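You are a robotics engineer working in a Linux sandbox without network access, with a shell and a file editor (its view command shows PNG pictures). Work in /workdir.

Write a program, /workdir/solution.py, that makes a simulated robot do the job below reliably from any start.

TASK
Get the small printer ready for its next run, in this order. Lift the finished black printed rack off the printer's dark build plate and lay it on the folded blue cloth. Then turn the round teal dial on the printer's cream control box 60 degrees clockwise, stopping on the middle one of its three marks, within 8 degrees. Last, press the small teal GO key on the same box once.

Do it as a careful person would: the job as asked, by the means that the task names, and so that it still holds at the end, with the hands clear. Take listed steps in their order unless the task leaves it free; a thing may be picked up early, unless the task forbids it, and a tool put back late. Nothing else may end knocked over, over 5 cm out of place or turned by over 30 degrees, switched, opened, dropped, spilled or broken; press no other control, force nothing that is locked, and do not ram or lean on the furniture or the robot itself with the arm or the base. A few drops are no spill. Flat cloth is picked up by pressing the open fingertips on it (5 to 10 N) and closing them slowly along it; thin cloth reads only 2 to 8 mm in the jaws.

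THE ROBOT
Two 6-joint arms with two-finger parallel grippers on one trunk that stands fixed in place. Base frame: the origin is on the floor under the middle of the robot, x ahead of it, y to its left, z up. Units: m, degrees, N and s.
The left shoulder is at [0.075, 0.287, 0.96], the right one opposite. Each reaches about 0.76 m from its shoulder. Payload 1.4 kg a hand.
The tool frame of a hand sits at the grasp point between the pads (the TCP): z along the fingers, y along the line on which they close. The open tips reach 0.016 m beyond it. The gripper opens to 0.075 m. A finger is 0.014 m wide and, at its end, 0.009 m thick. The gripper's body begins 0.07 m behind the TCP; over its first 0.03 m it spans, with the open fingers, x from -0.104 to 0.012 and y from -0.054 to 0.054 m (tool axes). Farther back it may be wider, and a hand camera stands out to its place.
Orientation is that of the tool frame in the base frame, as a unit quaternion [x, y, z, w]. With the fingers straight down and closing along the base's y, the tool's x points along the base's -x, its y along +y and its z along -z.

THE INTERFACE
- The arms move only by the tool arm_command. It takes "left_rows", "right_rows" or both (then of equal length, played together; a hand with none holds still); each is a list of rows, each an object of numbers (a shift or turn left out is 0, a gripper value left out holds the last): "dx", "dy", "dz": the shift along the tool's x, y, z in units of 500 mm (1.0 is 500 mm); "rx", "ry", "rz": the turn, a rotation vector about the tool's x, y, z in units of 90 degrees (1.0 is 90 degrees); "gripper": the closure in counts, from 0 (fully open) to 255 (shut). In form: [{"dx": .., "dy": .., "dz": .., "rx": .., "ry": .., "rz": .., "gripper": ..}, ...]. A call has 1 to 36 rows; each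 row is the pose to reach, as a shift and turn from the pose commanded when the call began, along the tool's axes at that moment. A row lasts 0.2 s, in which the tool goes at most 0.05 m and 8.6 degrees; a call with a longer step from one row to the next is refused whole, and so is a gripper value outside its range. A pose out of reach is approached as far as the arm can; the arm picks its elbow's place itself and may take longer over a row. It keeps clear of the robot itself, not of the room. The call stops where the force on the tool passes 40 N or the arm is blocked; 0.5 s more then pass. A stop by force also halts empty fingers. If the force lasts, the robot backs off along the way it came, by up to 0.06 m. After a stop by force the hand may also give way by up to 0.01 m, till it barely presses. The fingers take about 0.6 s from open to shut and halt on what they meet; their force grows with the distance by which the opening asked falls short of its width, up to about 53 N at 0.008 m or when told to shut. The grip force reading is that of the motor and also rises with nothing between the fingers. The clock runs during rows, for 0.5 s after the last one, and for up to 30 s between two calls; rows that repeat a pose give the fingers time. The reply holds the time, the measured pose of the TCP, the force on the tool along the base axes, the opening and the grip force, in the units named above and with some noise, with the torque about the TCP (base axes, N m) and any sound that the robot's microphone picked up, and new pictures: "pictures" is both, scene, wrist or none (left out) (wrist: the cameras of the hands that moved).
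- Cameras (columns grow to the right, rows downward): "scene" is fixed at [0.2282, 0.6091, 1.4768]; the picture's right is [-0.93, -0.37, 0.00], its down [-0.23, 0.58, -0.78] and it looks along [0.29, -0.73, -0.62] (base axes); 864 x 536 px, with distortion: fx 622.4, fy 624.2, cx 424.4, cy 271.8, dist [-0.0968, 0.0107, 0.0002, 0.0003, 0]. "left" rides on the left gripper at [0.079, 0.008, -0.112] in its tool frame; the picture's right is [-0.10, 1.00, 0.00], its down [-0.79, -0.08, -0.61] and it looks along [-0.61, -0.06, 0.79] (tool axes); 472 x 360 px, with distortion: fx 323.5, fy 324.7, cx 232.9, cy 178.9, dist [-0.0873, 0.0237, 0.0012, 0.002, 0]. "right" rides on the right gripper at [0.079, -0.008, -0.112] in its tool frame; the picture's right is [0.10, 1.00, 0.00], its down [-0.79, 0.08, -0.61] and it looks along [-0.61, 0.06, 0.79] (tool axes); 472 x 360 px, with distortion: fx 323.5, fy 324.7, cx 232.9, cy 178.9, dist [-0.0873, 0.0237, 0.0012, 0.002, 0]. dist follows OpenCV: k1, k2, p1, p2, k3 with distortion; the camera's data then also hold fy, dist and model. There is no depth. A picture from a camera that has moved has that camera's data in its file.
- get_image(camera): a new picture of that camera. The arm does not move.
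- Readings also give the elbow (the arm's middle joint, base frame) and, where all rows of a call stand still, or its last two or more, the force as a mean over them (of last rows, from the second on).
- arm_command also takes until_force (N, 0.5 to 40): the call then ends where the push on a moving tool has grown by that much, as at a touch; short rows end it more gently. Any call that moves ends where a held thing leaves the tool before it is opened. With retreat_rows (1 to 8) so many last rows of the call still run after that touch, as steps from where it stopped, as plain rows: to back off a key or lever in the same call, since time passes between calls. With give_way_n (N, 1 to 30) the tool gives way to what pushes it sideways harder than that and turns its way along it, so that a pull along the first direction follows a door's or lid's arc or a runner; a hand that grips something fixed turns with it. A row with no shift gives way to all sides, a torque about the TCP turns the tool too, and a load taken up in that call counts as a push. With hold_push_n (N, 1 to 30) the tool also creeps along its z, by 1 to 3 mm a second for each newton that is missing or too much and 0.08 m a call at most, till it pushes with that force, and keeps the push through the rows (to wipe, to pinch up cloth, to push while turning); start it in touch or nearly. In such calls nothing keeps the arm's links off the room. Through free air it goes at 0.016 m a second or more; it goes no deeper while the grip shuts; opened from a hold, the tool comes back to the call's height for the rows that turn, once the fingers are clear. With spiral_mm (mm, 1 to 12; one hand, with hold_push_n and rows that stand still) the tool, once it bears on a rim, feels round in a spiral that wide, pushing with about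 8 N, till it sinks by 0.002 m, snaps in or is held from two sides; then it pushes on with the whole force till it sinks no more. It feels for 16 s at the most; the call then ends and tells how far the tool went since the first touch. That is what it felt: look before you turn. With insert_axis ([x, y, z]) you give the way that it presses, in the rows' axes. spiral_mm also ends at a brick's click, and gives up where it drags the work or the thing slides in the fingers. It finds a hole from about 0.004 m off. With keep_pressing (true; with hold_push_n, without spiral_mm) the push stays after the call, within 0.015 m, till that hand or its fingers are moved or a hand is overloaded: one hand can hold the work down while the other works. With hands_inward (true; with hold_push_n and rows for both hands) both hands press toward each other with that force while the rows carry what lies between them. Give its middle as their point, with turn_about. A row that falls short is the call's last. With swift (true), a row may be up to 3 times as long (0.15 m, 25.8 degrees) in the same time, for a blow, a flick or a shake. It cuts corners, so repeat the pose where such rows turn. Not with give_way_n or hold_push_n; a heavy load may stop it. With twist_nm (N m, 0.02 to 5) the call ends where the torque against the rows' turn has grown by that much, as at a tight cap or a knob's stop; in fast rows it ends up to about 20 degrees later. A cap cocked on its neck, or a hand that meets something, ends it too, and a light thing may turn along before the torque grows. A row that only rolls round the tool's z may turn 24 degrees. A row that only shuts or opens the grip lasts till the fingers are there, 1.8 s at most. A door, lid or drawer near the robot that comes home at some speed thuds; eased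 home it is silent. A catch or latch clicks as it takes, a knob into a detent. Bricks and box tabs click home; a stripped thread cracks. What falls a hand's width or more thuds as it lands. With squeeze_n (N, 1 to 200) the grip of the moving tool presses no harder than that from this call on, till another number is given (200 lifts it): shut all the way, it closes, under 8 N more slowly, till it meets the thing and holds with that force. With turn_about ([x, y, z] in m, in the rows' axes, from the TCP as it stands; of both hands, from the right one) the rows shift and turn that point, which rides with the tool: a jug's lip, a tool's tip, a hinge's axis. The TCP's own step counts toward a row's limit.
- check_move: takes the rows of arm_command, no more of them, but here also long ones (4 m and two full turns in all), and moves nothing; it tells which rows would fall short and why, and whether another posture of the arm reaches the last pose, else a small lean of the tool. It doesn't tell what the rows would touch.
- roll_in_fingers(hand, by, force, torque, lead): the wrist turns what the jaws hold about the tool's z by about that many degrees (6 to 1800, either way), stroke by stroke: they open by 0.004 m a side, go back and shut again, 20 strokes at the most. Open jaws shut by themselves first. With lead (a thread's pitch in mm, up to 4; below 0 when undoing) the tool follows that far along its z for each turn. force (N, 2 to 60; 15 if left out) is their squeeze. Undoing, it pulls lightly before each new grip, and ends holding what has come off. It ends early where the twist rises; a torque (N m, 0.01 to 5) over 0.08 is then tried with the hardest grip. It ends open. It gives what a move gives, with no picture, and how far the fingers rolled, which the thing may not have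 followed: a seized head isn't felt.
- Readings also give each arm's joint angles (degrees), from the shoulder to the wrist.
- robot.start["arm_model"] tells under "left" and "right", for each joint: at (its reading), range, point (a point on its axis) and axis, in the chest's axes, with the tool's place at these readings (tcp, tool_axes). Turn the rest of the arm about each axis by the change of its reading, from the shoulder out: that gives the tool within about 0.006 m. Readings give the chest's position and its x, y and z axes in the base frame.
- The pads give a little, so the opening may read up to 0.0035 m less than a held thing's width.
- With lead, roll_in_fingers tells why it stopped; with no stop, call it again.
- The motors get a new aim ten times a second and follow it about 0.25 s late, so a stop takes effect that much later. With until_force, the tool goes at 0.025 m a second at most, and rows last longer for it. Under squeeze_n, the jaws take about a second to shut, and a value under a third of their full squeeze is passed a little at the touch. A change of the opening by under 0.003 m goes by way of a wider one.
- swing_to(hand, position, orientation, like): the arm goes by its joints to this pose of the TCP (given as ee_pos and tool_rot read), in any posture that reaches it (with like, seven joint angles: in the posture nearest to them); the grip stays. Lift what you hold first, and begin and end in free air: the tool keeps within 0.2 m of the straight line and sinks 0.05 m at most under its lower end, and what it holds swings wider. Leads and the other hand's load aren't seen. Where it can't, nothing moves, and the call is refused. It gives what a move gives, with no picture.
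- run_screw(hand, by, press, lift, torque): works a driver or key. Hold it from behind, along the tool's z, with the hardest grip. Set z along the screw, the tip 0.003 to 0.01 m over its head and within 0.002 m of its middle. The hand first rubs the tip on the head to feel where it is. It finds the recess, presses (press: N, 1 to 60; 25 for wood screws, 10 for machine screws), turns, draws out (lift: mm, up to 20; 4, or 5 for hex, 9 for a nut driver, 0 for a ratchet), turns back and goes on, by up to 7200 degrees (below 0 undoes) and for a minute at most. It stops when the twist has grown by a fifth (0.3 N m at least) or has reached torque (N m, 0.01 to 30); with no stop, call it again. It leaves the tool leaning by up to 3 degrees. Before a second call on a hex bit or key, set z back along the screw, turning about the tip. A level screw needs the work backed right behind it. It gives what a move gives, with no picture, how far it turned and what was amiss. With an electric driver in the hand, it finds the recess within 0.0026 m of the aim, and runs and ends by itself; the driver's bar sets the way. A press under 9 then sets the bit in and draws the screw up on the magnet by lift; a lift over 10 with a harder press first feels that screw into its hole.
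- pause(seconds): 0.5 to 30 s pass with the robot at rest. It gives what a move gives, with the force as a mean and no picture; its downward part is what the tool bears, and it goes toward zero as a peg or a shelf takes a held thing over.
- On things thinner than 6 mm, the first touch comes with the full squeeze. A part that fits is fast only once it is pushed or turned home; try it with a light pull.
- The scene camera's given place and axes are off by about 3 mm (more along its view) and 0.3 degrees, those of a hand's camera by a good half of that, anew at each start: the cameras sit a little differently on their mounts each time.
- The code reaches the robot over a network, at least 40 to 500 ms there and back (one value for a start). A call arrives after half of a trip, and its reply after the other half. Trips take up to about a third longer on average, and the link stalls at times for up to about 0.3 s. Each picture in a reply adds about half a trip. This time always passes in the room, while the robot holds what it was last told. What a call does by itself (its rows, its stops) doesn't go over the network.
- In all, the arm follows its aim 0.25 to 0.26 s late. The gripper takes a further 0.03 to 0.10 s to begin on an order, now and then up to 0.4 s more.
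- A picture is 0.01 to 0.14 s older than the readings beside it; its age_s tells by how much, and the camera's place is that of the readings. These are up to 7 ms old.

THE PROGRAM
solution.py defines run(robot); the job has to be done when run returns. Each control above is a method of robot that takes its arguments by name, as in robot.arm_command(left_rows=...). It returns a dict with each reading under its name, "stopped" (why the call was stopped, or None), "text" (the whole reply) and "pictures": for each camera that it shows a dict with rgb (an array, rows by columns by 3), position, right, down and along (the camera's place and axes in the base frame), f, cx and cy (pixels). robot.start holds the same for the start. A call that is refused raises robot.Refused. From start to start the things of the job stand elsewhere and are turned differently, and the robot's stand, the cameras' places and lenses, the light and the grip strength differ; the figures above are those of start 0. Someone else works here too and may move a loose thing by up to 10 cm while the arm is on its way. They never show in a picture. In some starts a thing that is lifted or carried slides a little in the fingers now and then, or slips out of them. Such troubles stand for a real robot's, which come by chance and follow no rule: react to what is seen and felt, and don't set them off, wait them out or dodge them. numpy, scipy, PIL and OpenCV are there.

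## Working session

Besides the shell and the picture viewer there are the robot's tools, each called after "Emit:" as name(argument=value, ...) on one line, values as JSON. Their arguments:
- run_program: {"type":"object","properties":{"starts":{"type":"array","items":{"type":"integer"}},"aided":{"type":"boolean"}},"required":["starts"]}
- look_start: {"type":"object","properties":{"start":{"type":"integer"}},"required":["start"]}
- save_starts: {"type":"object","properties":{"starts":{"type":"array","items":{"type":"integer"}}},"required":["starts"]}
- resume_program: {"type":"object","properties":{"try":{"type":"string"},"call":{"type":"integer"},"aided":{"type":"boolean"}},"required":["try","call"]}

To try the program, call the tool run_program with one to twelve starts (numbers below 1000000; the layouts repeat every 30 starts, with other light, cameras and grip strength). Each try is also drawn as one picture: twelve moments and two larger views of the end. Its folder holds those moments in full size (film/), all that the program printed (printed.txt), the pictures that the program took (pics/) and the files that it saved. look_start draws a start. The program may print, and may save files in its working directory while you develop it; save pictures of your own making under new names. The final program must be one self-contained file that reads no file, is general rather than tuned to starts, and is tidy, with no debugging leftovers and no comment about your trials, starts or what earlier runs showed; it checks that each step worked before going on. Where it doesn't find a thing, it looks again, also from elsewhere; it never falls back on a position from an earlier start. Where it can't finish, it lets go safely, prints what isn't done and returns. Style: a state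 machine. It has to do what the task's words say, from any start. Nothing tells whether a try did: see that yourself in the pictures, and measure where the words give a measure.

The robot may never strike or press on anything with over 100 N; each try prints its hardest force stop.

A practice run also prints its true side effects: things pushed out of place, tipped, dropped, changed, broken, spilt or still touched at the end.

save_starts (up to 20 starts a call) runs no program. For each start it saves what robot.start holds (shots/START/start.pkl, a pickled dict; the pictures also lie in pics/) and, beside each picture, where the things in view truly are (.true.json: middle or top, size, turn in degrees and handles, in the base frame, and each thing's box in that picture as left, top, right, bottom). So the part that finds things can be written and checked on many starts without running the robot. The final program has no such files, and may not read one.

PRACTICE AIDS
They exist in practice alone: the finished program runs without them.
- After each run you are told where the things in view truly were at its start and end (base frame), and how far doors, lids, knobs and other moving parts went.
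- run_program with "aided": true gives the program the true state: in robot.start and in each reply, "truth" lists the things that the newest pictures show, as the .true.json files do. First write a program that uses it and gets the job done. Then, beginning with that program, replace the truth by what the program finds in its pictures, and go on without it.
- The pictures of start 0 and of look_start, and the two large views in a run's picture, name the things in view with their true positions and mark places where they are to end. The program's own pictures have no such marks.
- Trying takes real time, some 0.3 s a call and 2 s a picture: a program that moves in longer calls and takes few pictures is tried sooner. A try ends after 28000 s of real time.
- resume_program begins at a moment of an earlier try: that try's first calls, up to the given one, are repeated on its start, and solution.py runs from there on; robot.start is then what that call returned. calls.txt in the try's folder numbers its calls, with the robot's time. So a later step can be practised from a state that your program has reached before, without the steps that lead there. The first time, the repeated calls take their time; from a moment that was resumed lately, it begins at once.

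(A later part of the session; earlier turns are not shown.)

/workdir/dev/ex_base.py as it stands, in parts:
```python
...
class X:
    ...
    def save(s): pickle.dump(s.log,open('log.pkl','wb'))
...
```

Emit:
run_program(starts=[2131,2162,2317,2379,2534,2658,2689,2813,2906,2937,2968,2999], aided=false)

```text
start 2131: the program ran to its end; ended at 357 s after 165 calls; force stops 0; side effects: none; picture: runs/060_start2131/film.png
truly, at the start (base frame, m): printed tool rack middle [0.719, -0.098, 0.86], turned 45.0 degrees; folded cleaning cloth middle [0.341, 0.201, 0.77], turned 39.0 degrees; small printer dial middle [0.535, -0.018, 0.803], turned to 0.0 degrees (shut 0.0, open 120.0); go key middle [0.562, -0.059, 0.794], slid to -0.0 (shut 0.0, open 0.002); usb stick middle [0.368, 0.389, 0.764], turned -25.0 degrees; small printer feed tube middle [0.655, 0.122, 1.117]; small printer type key middle [0.585, -0.039, 0.805], slid to -0.0 (shut 0.0, open 0.002); crimson pla spool middle [0.555, 0.343, 0.81], turned -25.0 degrees
truly, at the end (base frame, m): printed tool rack middle [0.349, 0.203, 0.79], turned 60.0 degrees; folded cleaning cloth middle [0.341, 0.201, 0.77], turned 39.0 degrees; small printer dial middle [0.535, -0.018, 0.803], turned to 59.4 degrees (shut 0.0, open 120.0); go key middle [0.562, -0.059, 0.794], slid to -0.0 (shut 0.0, open 0.002); art brush middle [0.211, 0.536, 0.765], turned -43.0 degrees; marker pen middle [0.215, 0.569, 0.769], turned -48.0 degrees; printed enclosure middle [0.35, 0.52, 0.771], turned -45.0 degrees; printed plaque middle [0.266, 0.599, 0.767], turned -45.0 degrees; usb stick middle [0.368, 0.389, 0.764], turned -25.0 degrees; dryer dial middle [0.369, 0.598, 0.784], turned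 to 0.0 degrees (shut 0.0, open 120.0); nozzle dish middle [0.428, 0.449, 0.767], turned 45.0 degrees; filler tin lid middle [0.129, 0.646, 0.762], turned -20.0 degrees; filler tin middle [0.198, 0.672, 0.771], turned -45.0 degrees; printed sensor case middle [0.474, 0.523, 0.768], turned -54.0 degrees; bench scale tare button middle [0.073, 0.703, 0.779], slid to -0.0 (shut 0.0, open 0.002); dryer lid middle [0.407, 0.747, 0.884], turned to -0.0 degrees (shut 0.0, open 95.0)
truly, parts that move: small printer dial turns from 0 (shut) to 120 (open) degrees: 0 at the start, 0 to 59.6 on the way, 59.4 at the end; go key slides from 0 (shut) to 2 (open) mm: -0 at the start, -0 to 2 on the way, -0 at the end; small printer type key slides from 0 (shut) to 2 (open) mm: -0 at the start, -0 to -0 on the way, -0 at the end; dryer dial turns from 0 (shut) to 120 (open) degrees: 0 at the start, 0 to 0 on the way, 0 at the end; dryer lid turns from 0 (shut) to 95 (open) degrees: -0 at the start, -0 to -0 on the way, -0 at the end; bench scale tare button slides from 0 (shut) to 2 (open) mm: -0 at the start, -0 to -0 on the way, -0 at the end; small printer head slides from -15 (shut) to 210 (open) mm: 0 at the start, 0 to 0 on the way, 0 at the end; small printer bed slides from 0 (shut) to 170 (open) mm: 0 at the start, 0 to 0.3 on the way, 0.3 at the end
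pick_rack: the right arm was stopped: stopped in row 8 (right hand): the held thing left the tool; the commanded pose is now the measured one
lay_rack: the right arm was stopped: stopped in row 9 (right hand): the held thing left the tool; the commanded pose is now the measured one
The printer is ready.

start 2162: the program ran to its end; ended at 211 s after 123 calls; force stops 0; side effects: none; picture: runs/060_start2162/film.png
truly, at the start (base frame, m): printed tool rack middle [0.755, -0.134, 0.86], turned 45.0 degrees; folded cleaning cloth middle [0.384, 0.159, 0.77], turned 16.0 degrees; small printer dial middle [0.57, -0.053, 0.803], turned to 0.0 degrees (shut 0.0, open 120.0); go key middle [0.597, -0.094, 0.794], slid to -0.0 (shut 0.0, open 0.002); usb stick middle [0.403, 0.354, 0.764], turned -25.0 degrees; small printer type key middle [0.62, -0.074, 0.805], slid to -0.0 (shut 0.0, open 0.002)
truly, at the end (base frame, m): printed tool rack middle [0.39, 0.16, 0.79], turned 52.0 degrees; folded cleaning cloth middle [0.384, 0.159, 0.77], turned 16.0 degrees; small printer dial middle [0.57, -0.053, 0.803], turned to 58.9 degrees (shut 0.0, open 120.0); go key middle [0.597, -0.094, 0.794], slid to -0.0 (shut 0.0, open 0.002); art brush middle [0.246, 0.501, 0.765], turned -43.0 degrees; marker pen middle [0.251, 0.534, 0.769], turned -48.0 degrees; printed plaque middle [0.302, 0.564, 0.767], turned -45.0 degrees; printed enclosure middle [0.385, 0.485, 0.771], turned -45.0 degrees; filler tin lid middle [0.165, 0.61, 0.762], turned -20.0 degrees; filler tin middle [0.233, 0.636, 0.771], turned -45.0 degrees; dryer start key middle [0.365, 0.612, 0.786], slid to -0.0 (shut 0.0, open 0.002); dryer dial middle [0.404, 0.563, 0.784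], turned to 0.0 degrees (shut 0.0, open 120.0); bench scale tare button middle [0.109, 0.668, 0.779], slid to -0.0 (shut 0.0, open 0.002); usb stick middle [0.403, 0.354, 0.764], turned -25.0 degrees; brass nozzle middle [0.454, 0.405, 0.769], turned -45.0 degrees; nozzle dish middle [0.463, 0.414, 0.767], turned 45.0 degrees
truly, parts that move: small printer dial turns from 0 (shut) to 120 (open) degrees: 0 at the start, 0 to 58.9 on the way, 58.9 at the end; go key slides from 0 (shut) to 2 (open) mm: -0 at the start, -0 to 2 on the way, -0 at the end; small printer type key slides from 0 (shut) to 2 (open) mm: -0 at the start, -0 to -0 on the way, -0 at the end; dryer start key slides from 0 (shut) to 2 (open) mm: -0 at the start, -0 to -0 on the way, -0 at the end; dryer dial turns from 0 (shut) to 120 (open) degrees: 0 at the start, 0 to 0 on the way, 0 at the end; bench scale tare button slides from 0 (shut) to 2 (open) mm: -0 at the start, -0 to -0 on the way, -0 at the end; small printer bed slides from 0 (shut) to 170 (open) mm: 0 at the start, 0 to 0 on the way, 0 at the end; small printer head slides from -15 (shut) to 210 (open) mm: 0 at the start, 0 to 0 on the way, 0 at the end
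The printer is ready.

start 2317: the program ran to its end; ended at 258 s after 138 calls; force stops 0; side effects: none; picture: runs/060_start2317/film.png
truly, at the start (base frame, m): printed tool rack middle [0.755, -0.063, 0.86], turned 45.0 degrees; folded cleaning cloth middle [0.442, 0.098, 0.77], turned 132.0 degrees; small printer dial middle [0.57, 0.017, 0.803], turned to 0.0 degrees (shut 0.0, open 120.0); go key middle [0.597, -0.023, 0.794], slid to -0.0 (shut 0.0, open 0.002); usb stick middle [0.403, 0.424, 0.764], turned -25.0 degrees; small printer type key middle [0.62, -0.004, 0.805], slid to -0.0 (shut 0.0, open 0.002)
truly, at the end (base frame, m): printed tool rack middle [0.437, 0.099, 0.79], turned 92.0 degrees; folded cleaning cloth middle [0.442, 0.098, 0.77], turned 132.0 degrees; small printer dial middle [0.57, 0.017, 0.803], turned to 58.4 degrees (shut 0.0, open 120.0); go key middle [0.597, -0.023, 0.794], slid to -0.0 (shut 0.0, open 0.002); usb stick middle [0.403, 0.424, 0.764], turned -25.0 degrees; brass nozzle middle [0.454, 0.475, 0.769], turned -45.0 degrees; nozzle dish middle [0.463, 0.484, 0.767], turned 45.0 degrees; crimson pla spool middle [0.59, 0.378, 0.81], turned -25.0 degrees
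truly, parts that move: small printer dial turns from 0 (shut) to 120 (open) degrees: 0 at the start, 0 to 58.6 on the way, 58.4 at the end; go key slides from 0 (shut) to 2 (open) mm: -0 at the start, -0 to 2 on the way, -0 at the end; small printer type key slides from 0 (shut) to 2 (open) mm: -0 at the start, -0 to -0 on the way, -0 at the end; small printer bed slides from 0 (shut) to 170 (open) mm: 0 at the start, 0 to 0 on the way, 0 at the end; small printer head slides from -15 (shut) to 210 (open) mm: 0 at the start, 0 to 0 on the way, 0 at the end; small printer power switch turns from -12 (shut) to 12 (open) degrees: 12 at the start, 12 to 12 on the way, 12 at the end; small printer beam slides from -80 (shut) to 80 (open) mm: 0 at the start, 0 to 0 on the way, 0 at the end; dryer dial turns from 0 (shut) to 120 (open) degrees: 0 at the start, 0 to 0 on the way, 0 at the end
pick_rack: the rack is no longer where it was
The printer is ready.

start 2379: the program ran to its end; ended at 184 s after 115 calls; force stops 0; side effects: none; picture: runs/060_start2379/film.png
truly, at the start (base frame, m): printed tool rack middle [0.719, -0.099, 0.86], turned 45.0 degrees; folded cleaning cloth middle [0.344, 0.174, 0.77], turned -6.0 degrees; small printer dial middle [0.535, -0.018, 0.803], turned to 0.0 degrees (shut 0.0, open 120.0); go key middle [0.562, -0.059, 0.794], slid to -0.0 (shut 0.0, open 0.002); usb stick middle [0.368, 0.389, 0.764], turned -25.0 degrees; brass nozzle middle [0.419, 0.44, 0.769], turned -45.0 degrees; nozzle dish middle [0.428, 0.449, 0.767], turned 45.0 degrees; brass nozzle middle [0.436, 0.457, 0.769], turned -45.0 degrees; crimson pla spool middle [0.555, 0.343, 0.81], turned -25.0 degrees; printed enclosure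 middle [0.35, 0.52, 0.771], turned -45.0 degrees; art brush middle [0.211, 0.536, 0.765], turned -43.0 degrees; small printer type key middle [0.585, -0.039, 0.805], slid to -0.0 (shut 0.0, open 0.002); marker pen middle [0.216, 0.569, 0.769], turned -48.0 degrees; printed sensor case middle [0.474, 0.523, 0.768], turned -54.0 degrees; dryer dial middle [0.369, 0.598, 0.784], turned to 0.0 degrees (shut 0.0, open 120.0); printed plaque middle [0.267, 0.599, 0.767], turned -45.0 degrees
truly, at the end (base frame, m): printed tool rack middle [0.352, 0.181, 0.79], turned 40.0 degrees; folded cleaning cloth middle [0.344, 0.174, 0.77], turned -6.0 degrees; small printer dial middle [0.535, -0.018, 0.803], turned to 58.9 degrees (shut 0.0, open 120.0); go key middle [0.562, -0.059, 0.794], slid to -0.0 (shut 0.0, open 0.002); art brush middle [0.211, 0.536, 0.765], turned -43.0 degrees; marker pen middle [0.216, 0.569, 0.769], turned -48.0 degrees; printed enclosure middle [0.35, 0.52, 0.771], turned -45.0 degrees; printed plaque middle [0.267, 0.599, 0.767], turned -45.0 degrees; usb stick middle [0.368, 0.389, 0.764], turned -25.0 degrees; dryer dial middle [0.369, 0.598, 0.784], turned to 0.0 degrees (shut 0.0, open 120.0); dryer start key middle [0.33, 0.648, 0.786], slid to -0.0 (shut 0.0, open 0.002); brass nozzle middle [0.419, 0.44, 0.769], turned -45.0 degrees; filler tin middle [0.198, 0.672, 0.771], turned -45.0 degrees; filler tin lid middle [0.129, 0.646, 0.762], turned -20.0 degrees; nozzle dish middle [0.428, 0.449, 0.767], turned 45.0 degrees; brass nozzle middle [0.436, 0.457, 0.769], turned -45.0 degrees
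truly, parts that move: small printer dial turns from 0 (shut) to 120 (open) degrees: 0 at the start, 0 to 59 on the way, 58.9 at the end; go key slides from 0 (shut) to 2 (open) mm: -0 at the start, -0 to 2 on the way, -0 at the end; small printer type key slides from 0 (shut) to 2 (open) mm: -0 at the start, -0 to -0 on the way, -0 at the end; dryer dial turns from 0 (shut) to 120 (open) degrees: 0 at the start, 0 to 0 on the way, 0 at the end; dryer start key slides from 0 (shut) to 2 (open) mm: -0 at the start, -0 to -0 on the way, -0 at the end; small printer bed slides from 0 (shut) to 170 (open) mm: 0 at the start, 0 to 0.1 on the way, 0 at the end; small printer head slides from -15 (shut) to 210 (open) mm: 0 at the start, 0 to 0 on the way, 0 at the end; small printer power switch turns from -12 (shut) to 12 (open) degrees: 12 at the start, 12 to 12 on the way, 12 at the end
The printer is ready.

start 2534: the program ran to its end; ended at 179 s after 101 calls; force stops 0; side effects: none; picture: runs/060_start2534/film.png
truly, at the start (base frame, m): printed tool rack middle [0.755, -0.063, 0.86], turned 45.0 degrees; folded cleaning cloth middle [0.393, 0.194, 0.77], turned 10.0 degrees; small printer dial middle [0.57, 0.017, 0.803], turned to 0.0 degrees (shut 0.0, open 120.0); go key middle [0.597, -0.023, 0.794], slid to -0.0 (shut 0.0, open 0.002); small printer type key middle [0.62, -0.003, 0.805], slid to -0.0 (shut 0.0, open 0.002); small printer feed tube middle [0.691, 0.158, 1.117]; usb stick middle [0.403, 0.424, 0.764], turned -25.0 degrees
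truly, at the end (base frame, m): printed tool rack middle [0.401, 0.194, 0.79], turned 54.0 degrees; folded cleaning cloth middle [0.393, 0.194, 0.77], turned 10.0 degrees; small printer dial middle [0.57, 0.017, 0.803], turned to 59.6 degrees (shut 0.0, open 120.0); go key middle [0.597, -0.023, 0.794], slid to -0.0 (shut 0.0, open 0.002); art brush middle [0.246, 0.571, 0.765], turned -43.0 degrees; marker pen middle [0.251, 0.605, 0.769], turned -48.0 degrees; printed enclosure middle [0.385, 0.555, 0.771], turned -45.0 degrees; usb stick middle [0.403, 0.424, 0.764], turned -25.0 degrees; printed plaque middle [0.302, 0.634, 0.767], turned -45.0 degrees; filler tin lid middle [0.164, 0.681, 0.762], turned -20.0 degrees; dryer dial middle [0.404, 0.634, 0.784], turned to 0.0 degrees (shut 0.0, open 120.0); filler tin middle [0.233, 0.707, 0.771], turned -45.0 degrees; nozzle dish middle [0.463, 0.485, 0.767], turned 45.0 degrees; dryer start key middle [0.365, 0.683, 0.786], slid to -0.0 (shut 0.0, open 0.002); bench scale tare button middle [0.109, 0.738, 0.779], slid to -0.0 (shut 0.0, open 0.002); printed sensor case middle [0.509, 0.559, 0.768], turned -54.0 degrees
truly, parts that move: small printer dial turns from 0 (shut) to 120 (open) degrees: 0 at the start, 0 to 59.6 on the way, 59.6 at the end; go key slides from 0 (shut) to 2 (open) mm: -0 at the start, -0 to 2 on the way, -0 at the end; small printer type key slides from 0 (shut) to 2 (open) mm: -0 at the start, -0 to -0 on the way, -0 at the end; dryer dial turns from 0 (shut) to 120 (open) degrees: 0 at the start, 0 to 0 on the way, 0 at the end; dryer start key slides from 0 (shut) to 2 (open) mm: -0 at the start, -0 to -0 on the way, -0 at the end; bench scale tare button slides from 0 (shut) to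 2 (open) mm: -0 at the start, -0 to -0 on the way, -0 at the end; small printer bed slides from 0 (shut) to 170 (open) mm: 0 at the start, 0 to 0.1 on the way, 0.1 at the end; small printer head slides from -15 (shut) to 210 (open) mm: 0 at the start, 0 to 0 on the way, 0 at the end
The printer is ready.

start 2658: the program ran to its end; ended at 189 s after 112 calls; force stops 0; side effects: none; picture: runs/060_start2658/film.png
truly, at the start (base frame, m): printed tool rack middle [0.719, -0.098, 0.86], turned 45.0 degrees; folded cleaning cloth middle [0.401, 0.069, 0.77], turned -145.0 degrees; small printer dial middle [0.535, -0.018, 0.803], turned to 0.0 degrees (shut 0.0, open 120.0); go key middle [0.562, -0.059, 0.794], slid to -0.0 (shut 0.0, open 0.002); small printer type key middle [0.585, -0.039, 0.805], slid to -0.0 (shut 0.0, open 0.002); small printer feed tube middle [0.655, 0.122, 1.117]; usb stick middle [0.368, 0.389, 0.764], turned -25.0 degrees; crimson pla spool middle [0.555, 0.343, 0.81], turned -25.0 degrees
truly, at the end (base frame, m): printed tool rack middle [0.398, 0.074, 0.79], turned 91.0 degrees; folded cleaning cloth middle [0.401, 0.069, 0.77], turned -145.0 degrees; small printer dial middle [0.535, -0.018, 0.803], turned to 59.2 degrees (shut 0.0, open 120.0); go key middle [0.562, -0.059, 0.794], slid to -0.0 (shut 0.0, open 0.002); art brush middle [0.211, 0.536, 0.765], turned -43.0 degrees; marker pen middle [0.215, 0.569, 0.769], turned -48.0 degrees; printed enclosure middle [0.35, 0.52, 0.771], turned -45.0 degrees; printed plaque middle [0.266, 0.599, 0.767], turned -45.0 degrees; usb stick middle [0.368, 0.389, 0.764], turned -25.0 degrees; dryer dial middle [0.369, 0.598, 0.784], turned to 0.0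 degrees (shut 0.0, open 120.0); dryer start key middle [0.329, 0.648, 0.786], slid to -0.0 (shut 0.0, open 0.002); nozzle dish middle [0.428, 0.449, 0.767], turned 45.0 degrees; filler tin middle [0.198, 0.672, 0.771], turned -45.0 degrees; filler tin lid middle [0.129, 0.646, 0.762], turned -20.0 degrees; printed sensor case middle [0.474, 0.523, 0.768], turned -54.0 degrees; dryer lid middle [0.407, 0.747, 0.884], turned to -0.0 degrees (shut 0.0, open 95.0)
truly, parts that move: small printer dial turns from 0 (shut) to 120 (open) degrees: 0 at the start, 0 to 59.3 on the way, 59.2 at the end; go key slides from 0 (shut) to 2 (open) mm: -0 at the start, -0 to 2 on the way, -0 at the end; small printer type key slides from 0 (shut) to 2 (open) mm: -0 at the start, -0 to -0 on the way, -0 at the end; dryer dial turns from 0 (shut) to 120 (open) degrees: 0 at the start, 0 to 0 on the way, 0 at the end; dryer start key slides from 0 (shut) to 2 (open) mm: -0 at the start, -0 to -0 on the way, -0 at the end; dryer lid turns from 0 (shut) to 95 (open) degrees: -0 at the start, -0 to -0 on the way, -0 at the end; small printer head slides from -15 (shut) to 210 (open) mm: 0 at the start, 0 to 0 on the way, 0 at the end; small printer bed slides from 0 (shut) to 170 (open) mm: 0 at the start, 0 to 0 on the way, 0 at the end
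The printer is ready.

start 2689: the program ran to its end; ended at 303 s after 141 calls; force stops 0; side effects: none; picture: runs/060_start2689/film.png
truly, at the start (base frame, m): printed tool rack middle [0.573, -0.253, 0.86], turned 174.0 degrees; folded cleaning cloth middle [0.493, 0.288, 0.77], turned 125.0 degrees; small printer dial middle [0.515, 0.059, 0.803], turned to 0.0 degrees (shut 0.0, open 120.0); small printer type key middle [0.536, 0.009, 0.805], slid to -0.0 (shut 0.0, open 0.002); small printer feed tube middle [0.7, 0.073, 1.117]; large printer cord middle [0.59, -0.389, 0.717]
truly, at the end (base frame, m): printed tool rack middle [0.493, 0.294, 0.79], turned -144.0 degrees; folded cleaning cloth middle [0.493, 0.288, 0.77], turned 125.0 degrees; small printer dial middle [0.515, 0.059, 0.803], turned to 59.6 degrees (shut 0.0, open 120.0)
truly, parts that move: small printer dial turns from 0 (shut) to 120 (open) degrees: 0 at the start, 0 to 59.6 on the way, 59.6 at the end; small printer type key slides from 0 (shut) to 2 (open) mm: -0 at the start, -0 to -0 on the way, -0 at the end; small printer bed slides from 0 (shut) to 170 (open) mm: 0 at the start, 0 to 0.2 on the way, 0.2 at the end; small printer head slides from -15 (shut) to 210 (open) mm: 0 at the start, 0 to 0 on the way, 0 at the end; small printer power switch turns from -12 (shut) to 12 (open) degrees: 12 at the start, 12 to 12 on the way, 12 at the end; small printer beam slides from -80 (shut) to 80 (open) mm: 0 at the start, 0 to 0 on the way, 0 at the end; small printer spool turntable turns from 0 (shut) to 360 (open) degrees: -0 at the start, -0 to -0 on the way, -0 at the end; go key slides from 0 (shut) to 2 (open) mm: -0 at the start, -0 to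 2 on the way, -0 at the end
lay_rack: the right arm was stopped: stopped in row 12 (right hand): the held thing left the tool; the commanded pose is now the measured one
The printer is ready.

start 2813: the program ran to its end; ended at 193 s after 109 calls; force stops 0; side effects: none; picture: runs/060_start2813/film.png
truly, at the start (base frame, m): printed tool rack middle [0.649, -0.098, 0.86], turned 45.0 degrees; folded cleaning cloth middle [0.254, 0.18, 0.77], turned 72.0 degrees; small printer dial middle [0.464, -0.018, 0.803], turned to 0.0 degrees (shut 0.0, open 120.0); go key middle [0.491, -0.059, 0.794], slid to -0.0 (shut 0.0, open 0.002); small printer feed tube middle [0.585, 0.122, 1.117]; small printer type key middle [0.514, -0.039, 0.805], slid to -0.0 (shut 0.0, open 0.002); crimson pla spool middle [0.484, 0.343, 0.81], turned -25.0 degrees; usb stick middle [0.297, 0.389, 0.764], turned -25.0 degrees; small printer power switch middle [0.629, 0.152, 0.85], turned to 12.0 degrees (shut -12.0, open 12.0); small printer spool turntable middle [0.484, 0.343, 0.778], turned to -0.0 degrees (shut 0.0, open 360.0); small printer head middle [0.682, 0.037, 0.984], slid to 0.0 (shut -0.015, open 0.21); small printer head cable middle [0.661, 0.102, 1.186]; slate build plate middle [0.685, -0.108, 0.849], turned -45.0 degrees; small printer bed middle [0.681, -0.106, 0.837], slid to 0.0 (shut 0.0, open 0.17); brass nozzle middle [0.348, 0.44, 0.769], turned -45.0 degrees
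truly, at the end (base frame, m): printed tool rack middle [0.253, 0.189, 0.79], turned 117.0 degrees; folded cleaning cloth middle [0.254, 0.181, 0.77], turned 72.0 degrees; small printer dial middle [0.464, -0.018, 0.803], turned to 59.3 degrees (shut 0.0, open 120.0); go key middle [0.491, -0.059, 0.794], slid to -0.0 (shut 0.0, open 0.002); usb stick middle [0.297, 0.389, 0.764], turned -25.0 degrees; brass nozzle middle [0.348, 0.44, 0.769], turned -45.0 degrees; brass nozzle middle [0.365, 0.457, 0.769], turned -45.0 degrees; nozzle dish middle [0.357, 0.449, 0.767], turned 45.0 degrees; printed sensor case middle [0.403, 0.523, 0.768], turned -54.0 degrees; crimson pla spool middle [0.484, 0.343, 0.81], turned -25.0 degrees; small printer spool turntable middle [0.484, 0.343, 0.778], turned to -0.0 degrees (shut 0.0, open 360.0)
truly, parts that move: small printer dial turns from 0 (shut) to 120 (open) degrees: 0 at the start, 0 to 59.3 on the way, 59.3 at the end; go key slides from 0 (shut) to 2 (open) mm: -0 at the start, -0 to 2 on the way, -0 at the end; small printer type key slides from 0 (shut) to 2 (open) mm: -0 at the start, -0 to -0 on the way, -0 at the end; small printer power switch turns from -12 (shut) to 12 (open) degrees: 12 at the start, 12 to 12 on the way, 12 at the end; small printer spool turntable turns from 0 (shut) to 360 (open) degrees: -0 at the start, -0 to -0 on the way, -0 at the end; small printer head slides from -15 (shut) to 210 (open) mm: 0 at the start, 0 to 0 on the way, 0 at the end; small printer bed slides from 0 (shut) to 170 (open) mm: 0 at the start, 0 to 0.1 on the way, 0.1 at the end; small printer beam slides from -80 (shut) to 80 (open) mm: 0 at the start, 0 to 0 on the way, 0 at the end
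The printer is ready.

start 2906: the program ran to its end; ended at 242 s after 121 calls; force stops 0; side effects: none; picture: runs/060_start2906/film.png
truly, at the start (base frame, m): printed tool rack middle [0.662, -0.211, 0.86], turned 142.0 degrees; folded cleaning cloth middle [0.392, 0.071, 0.77], turned -153.0 degrees; small printer dial middle [0.535, -0.089, 0.803], turned to 0.0 degrees (shut 0.0, open 120.0); go key middle [0.562, -0.129, 0.794], slid to -0.0 (shut 0.0, open 0.002); usb stick middle [0.368, 0.318, 0.764], turned -25.0 degrees; brass nozzle middle [0.418, 0.369, 0.769], turned -45.0 degrees; printed enclosure middle [0.35, 0.449, 0.771], turned -45.0 degrees; nozzle dish middle [0.428, 0.378, 0.767], turned 45.0 degrees; brass nozzle middle [0.435, 0.386, 0.769], turned -45.0 degrees; art brush middle [0.211, 0.465, 0.765], turned -43.0 degrees; crimson pla spool middle [0.555, 0.272, 0.81], turned -25.0 degrees; marker pen middle [0.215, 0.499, 0.769], turned -48.0 degrees; dryer dial middle [0.369, 0.528, 0.784], turned to 0.0 degrees (shut 0.0, open 120.0); printed sensor case middle [0.474, 0.453, 0.768], turned -54.0 degrees; printed plaque middle [0.266, 0.528, 0.767], turned -45.0 degrees; dryer start key middle [0.329, 0.577, 0.786], slid to -0.0 (shut 0.0, open 0.002)
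truly, at the end (base frame, m): printed tool rack middle [0.401, 0.074, 0.79], turned -126.0 degrees; folded cleaning cloth middle [0.392, 0.071, 0.77], turned -153.0 degrees; small printer dial middle [0.535, -0.089, 0.803], turned to 58.6 degrees (shut 0.0, open 120.0); go key middle [0.562, -0.129, 0.794], slid to -0.0 (shut 0.0, open 0.002); marker pen middle [0.215, 0.499, 0.769], turned -48.0 degrees; art brush middle [0.211, 0.465, 0.765], turned -43.0 degrees; printed plaque middle [0.266, 0.528, 0.767], turned -45.0 degrees; printed enclosure middle [0.35, 0.449, 0.771], turned -45.0 degrees; dryer start key middle [0.329, 0.577, 0.786], slid to -0.0 (shut 0.0, open 0.002); filler tin middle [0.198, 0.601, 0.771], turned -45.0 degrees; filler tin lid middle [0.129, 0.575, 0.762], turned -20.0 degrees; dryer dial middle [0.369, 0.528, 0.784], turned to 0.0 degrees (shut 0.0, open 120.0); dryer lid middle [0.407, 0.676, 0.884], turned to -0.0 degrees (shut 0.0, open 95.0); bench scale tare button middle [0.073, 0.632, 0.779], slid to -0.0 (shut 0.0, open 0.002); usb stick middle [0.368, 0.318, 0.764], turned -25.0 degrees; brass nozzle middle [0.418, 0.369, 0.769], turned -45.0 degrees
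truly, parts that move: small printer dial turns from 0 (shut) to 120 (open) degrees: 0 at the start, 0 to 58.7 on the way, 58.6 at the end; go key slides from 0 (shut) to 2 (open) mm: -0 at the start, -0 to 2 on the way, -0 at the end; dryer dial turns from 0 (shut) to 120 (open) degrees: 0 at the start, 0 to 0 on the way, 0 at the end; dryer start key slides from 0 (shut) to 2 (open) mm: -0 at the start, -0 to -0 on the way, -0 at the end; dryer lid turns from 0 (shut) to 95 (open) degrees: -0 at the start, -0 to -0 on the way, -0 at the end; bench scale tare button slides from 0 (shut) to 2 (open) mm: -0 at the start, -0 to -0 on the way, -0 at the end; small printer type key slides from 0 (shut) to 2 (open) mm: -0 at the start, -0 to -0 on the way, -0 at the end; small printer bed slides from 0 (shut) to 170 (open) mm: 0 at the start, 0 to 2.1 on the way, 2.1 at the end
The printer is ready.

start 2937: the program ran to its end; ended at 366 s after 165 calls; force stops 0; side effects: none; picture: runs/060_start2937/film.png
truly, at the start (base frame, m): printed tool rack middle [0.755, -0.134, 0.86], turned 45.0 degrees; folded cleaning cloth middle [0.357, 0.179, 0.77], turned -49.0 degrees; small printer dial middle [0.57, -0.053, 0.803], turned to 0.0 degrees (shut 0.0, open 120.0); go key middle [0.597, -0.094, 0.794], slid to -0.0 (shut 0.0, open 0.002); usb stick middle [0.403, 0.354, 0.764], turned -25.0 degrees; brass nozzle middle [0.454, 0.405, 0.769], turned -45.0 degrees; printed enclosure middle [0.385, 0.485, 0.771], turned -45.0 degrees; nozzle dish middle [0.463, 0.414, 0.767], turned 45.0 degrees; art brush middle [0.246, 0.501, 0.765], turned -43.0 degrees; brass nozzle middle [0.471, 0.422, 0.769], turned -45.0 degrees; marker pen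 middle [0.251, 0.534, 0.769], turned -48.0 degrees; crimson pla spool middle [0.59, 0.308, 0.81], turned -25.0 degrees; printed plaque middle [0.302, 0.564, 0.767], turned -45.0 degrees; dryer dial middle [0.404, 0.563, 0.784], turned to 0.0 degrees (shut 0.0, open 120.0); printed sensor case middle [0.509, 0.488, 0.768], turned -54.0 degrees; small printer type key middle [0.62, -0.074, 0.805], slid to -0.0 (shut 0.0, open 0.002)
truly, at the end (base frame, m): printed tool rack middle [0.361, 0.181, 0.79], turned 30.0 degrees; folded cleaning cloth middle [0.357, 0.179, 0.77], turned -49.0 degrees; small printer dial middle [0.57, -0.053, 0.803], turned to 59.3 degrees (shut 0.0, open 120.0); go key middle [0.597, -0.094, 0.794], slid to -0.0 (shut 0.0, open 0.002); art brush middle [0.246, 0.501, 0.765], turned -43.0 degrees; marker pen middle [0.251, 0.534, 0.769], turned -48.0 degrees; printed plaque middle [0.302, 0.564, 0.767], turned -45.0 degrees; filler tin lid middle [0.165, 0.61, 0.762], turned -20.0 degrees; printed enclosure middle [0.385, 0.485, 0.771], turned -45.0 degrees; filler tin middle [0.233, 0.636, 0.771], turned -45.0 degrees; dryer dial middle [0.404, 0.563, 0.784], turned to 0.0 degrees (shut 0.0, open 120.0); bench scale tare button middle [0.109, 0.668, 0.779], slid to -0.0 (shut 0.0, open 0.002); usb stick middle [0.403, 0.354, 0.764], turned -25.0 degrees; brass nozzle middle [0.454, 0.405, 0.769], turned -45.0 degrees; dryer lid middle [0.442, 0.712, 0.884], turned to -0.0 degrees (shut 0.0, open 95.0); brass nozzle middle [0.471, 0.422, 0.769], turned -45.0 degrees
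truly, parts that move: small printer dial turns from 0 (shut) to 120 (open) degrees: 0 at the start, 0 to 59.4 on the way, 59.3 at the end; go key slides from 0 (shut) to 2 (open) mm: -0 at the start, -0 to 2 on the way, -0 at the end; dryer dial turns from 0 (shut) to 120 (open) degrees: 0 at the start, 0 to 0 on the way, 0 at the end; small printer type key slides from 0 (shut) to 2 (open) mm: -0 at the start, -0 to -0 on the way, -0 at the end; bench scale tare button slides from 0 (shut) to 2 (open) mm: -0 at the start, -0 to -0 on the way, -0 at the end; dryer lid turns from 0 (shut) to 95 (open) degrees: -0 at the start, -0 to -0 on the way, -0 at the end; small printer bed slides from 0 (shut) to 170 (open) mm: 0 at the start, 0 to 0.1 on the way, 0.1 at the end; small printer head slides from -15 (shut) to 210 (open) mm: 0 at the start, 0 to 0 on the way, 0 at the end
lay_rack: the right arm was stopped: stopped in row 10 (right hand): the held thing left the tool; the commanded pose is now the measured one
lay_rack: the right arm was stopped: stopped in row 1 (right hand): the held thing left the tool; the commanded pose is now the measured one
The printer is ready.

start 2968: the program ran to its end; ended at 202 s after 96 calls; force stops 0; side effects: none; picture: runs/060_start2968/film.png
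truly, at the start (base frame, m): printed tool rack middle [0.675, -0.197, 0.86], turned 4.0 degrees; folded cleaning cloth middle [0.552, 0.284, 0.77], turned -110.0 degrees; small printer dial middle [0.565, 0.109, 0.803], turned to 0.0 degrees (shut 0.0, open 120.0); go key middle [0.556, 0.061, 0.794], slid to -0.0 (shut 0.0, open 0.002); small printer type key middle [0.586, 0.059, 0.805], slid to -0.0 (shut 0.0, open 0.002)
truly, at the end (base frame, m): printed tool rack middle [0.562, 0.292, 0.79], turned 40.0 degrees; folded cleaning cloth middle [0.552, 0.284, 0.77], turned -110.0 degrees; small printer dial middle [0.565, 0.109, 0.803], turned to 60.2 degrees (shut 0.0, open 120.0); go key middle [0.556, 0.061, 0.794], slid to -0.0 (shut 0.0, open 0.002)
truly, parts that move: small printer dial turns from 0 (shut) to 120 (open) degrees: 0 at the start, 0 to 60.2 on the way, 60.2 at the end; go key slides from 0 (shut) to 2 (open) mm: -0 at the start, -0 to 2 on the way, -0 at the end; small printer type key slides from 0 (shut) to 2 (open) mm: -0 at the start, -0 to -0 on the way, -0 at the end; small printer bed slides from 0 (shut) to 170 (open) mm: 0 at the start, 0 to 0 on the way, 0 at the end; small printer head slides from -15 (shut) to 210 (open) mm: 0 at the start, 0 to 0 on the way, 0 at the end; small printer beam slides from -80 (shut) to 80 (open) mm: 0 at the start, 0 to 0 on the way, 0 at the end; small printer power switch turns from -12 (shut) to 12 (open) degrees: 12 at the start, 12 to 12 on the way, 12 at the end; large printer power switch turns from -12 (shut) to 12 (open) degrees: -12 at the start, -12 to -12 on the way, -12 at the end
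The printer is ready.

start 2999: the program ran to its end; ended at 201 s after 114 calls; force stops 0; side effects: none; picture: runs/060_start2999/film.png
truly, at the start (base frame, m): printed tool rack middle [0.684, -0.063, 0.86], turned 45.0 degrees; folded cleaning cloth middle [0.338, 0.173, 0.77], turned 165.0 degrees; small printer dial middle [0.499, 0.017, 0.803], turned to 0.0 degrees (shut 0.0, open 120.0); go key middle [0.527, -0.023, 0.794], slid to -0.0 (shut 0.0, open 0.002); small printer feed tube middle [0.62, 0.157, 1.117]; small printer type key middle [0.549, -0.004, 0.805], slid to -0.0 (shut 0.0, open 0.002); usb stick middle [0.332, 0.424, 0.764], turned -25.0 degrees; crimson pla spool middle [0.52, 0.378, 0.81], turned -25.0 degrees; small printer power switch middle [0.664, 0.187, 0.85], turned to 12.0 degrees (shut -12.0, open 12.0)
truly, at the end (base frame, m): printed tool rack middle [0.339, 0.168, 0.79], turned 45.0 degrees; folded cleaning cloth middle [0.338, 0.173, 0.77], turned 165.0 degrees; small printer dial middle [0.499, 0.017, 0.803], turned to 59.3 degrees (shut 0.0, open 120.0); go key middle [0.527, -0.023, 0.794], slid to -0.0 (shut 0.0, open 0.002); usb stick middle [0.332, 0.424, 0.764], turned -25.0 degrees; printed enclosure middle [0.315, 0.555, 0.771], turned -45.0 degrees; art brush middle [0.175, 0.571, 0.765], turned -43.0 degrees; marker pen middle [0.18, 0.605, 0.769], turned -48.0 degrees; nozzle dish middle [0.392, 0.484, 0.767], turned 45.0 degrees; printed plaque middle [0.231, 0.634, 0.767], turned -45.0 degrees; dryer dial middle [0.334, 0.634, 0.784], turned to 0.0 degrees (shut 0.0, open 120.0); dryer start key middle [0.294, 0.683, 0.786], slid to -0.0 (shut 0.0, open 0.002); filler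 tin middle [0.163, 0.707, 0.771], turned -45.0 degrees; crimson pla spool middle [0.52, 0.378, 0.81], turned -25.0 degrees; filler tin lid middle [0.094, 0.681, 0.762], turned -20.0 degrees; glue stick middle [0.463, 0.64, 0.808], turned -45.0 degrees
truly, parts that move: small printer dial turns from 0 (shut) to 120 (open) degrees: 0 at the start, 0 to 59.3 on the way, 59.3 at the end; go key slides from 0 (shut) to 2 (open) mm: -0 at the start, -0 to 2 on the way, -0 at the end; small printer type key slides from 0 (shut) to 2 (open) mm: -0 at the start, -0 to -0 on the way, -0 at the end; small printer power switch turns from -12 (shut) to 12 (open) degrees: 12 at the start, 12 to 12 on the way, 12 at the end; dryer dial turns from 0 (shut) to 120 (open) degrees: 0 at the start, 0 to 0 on the way, 0 at the end; dryer start key slides from 0 (shut) to 2 (open) mm: -0 at the start, -0 to -0 on the way, -0 at the end; small printer head slides from -15 (shut) to 210 (open) mm: 0 at the start, 0 to 0 on the way, 0 at the end; small printer bed slides from 0 (shut) to 170 (open) mm: 0 at the start, 0 to 0.1 on the way, 0.1 at the end
The printer is ready.
```

```bash
cd /workdir; cp solution.py dev/final_060.py; rm -rf dev/src_v8; cp -r dev/src dev/src_v8; cat > dev/ends.py <<'E'
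import glob,sys
from PIL import Image, ImageDraw
runs=sorted(glob.glob(f'runs/{sys.argv[1]}_start*'))
M=Image.new('RGB',(3*(384+314),4*240))
for i,r in enumerate(runs):
    x,y=(i%3)*698,(i//3)*240
    M.paste(Image.open(sorted(glob.glob(r+'/film/*'))[-1]).convert('RGB').resize((384,240)) if 0 else Image.open(r+'/film.png').crop((960,400,1280,600)).resize((384,240)),(x,y))
    p=sorted(p for p in glob.glob(r+'/pics/*.png') if 'scene' not in p)[-1]
    M.paste(Image.open(p).convert('RGB').resize((314,240)),(x+384,y))
    ImageDraw.Draw(M).text((x+40,y+4),r.split('start')[1],fill=(255,255,0))
M.save('dev/ends.png')
E
python dev/ends.py 060; python - <<'E'
from PIL import Image
M=Image.new('RGB',(1280,1200))
for i,s in enumerate((2131,2689,2937)):
    M.paste(Image.open(f'runs/060_start{s}/film.png').crop((0,200,1280,600)),(0,400*i))
M.save('dev/m060b.png')
E
```

```text
(no output)
```

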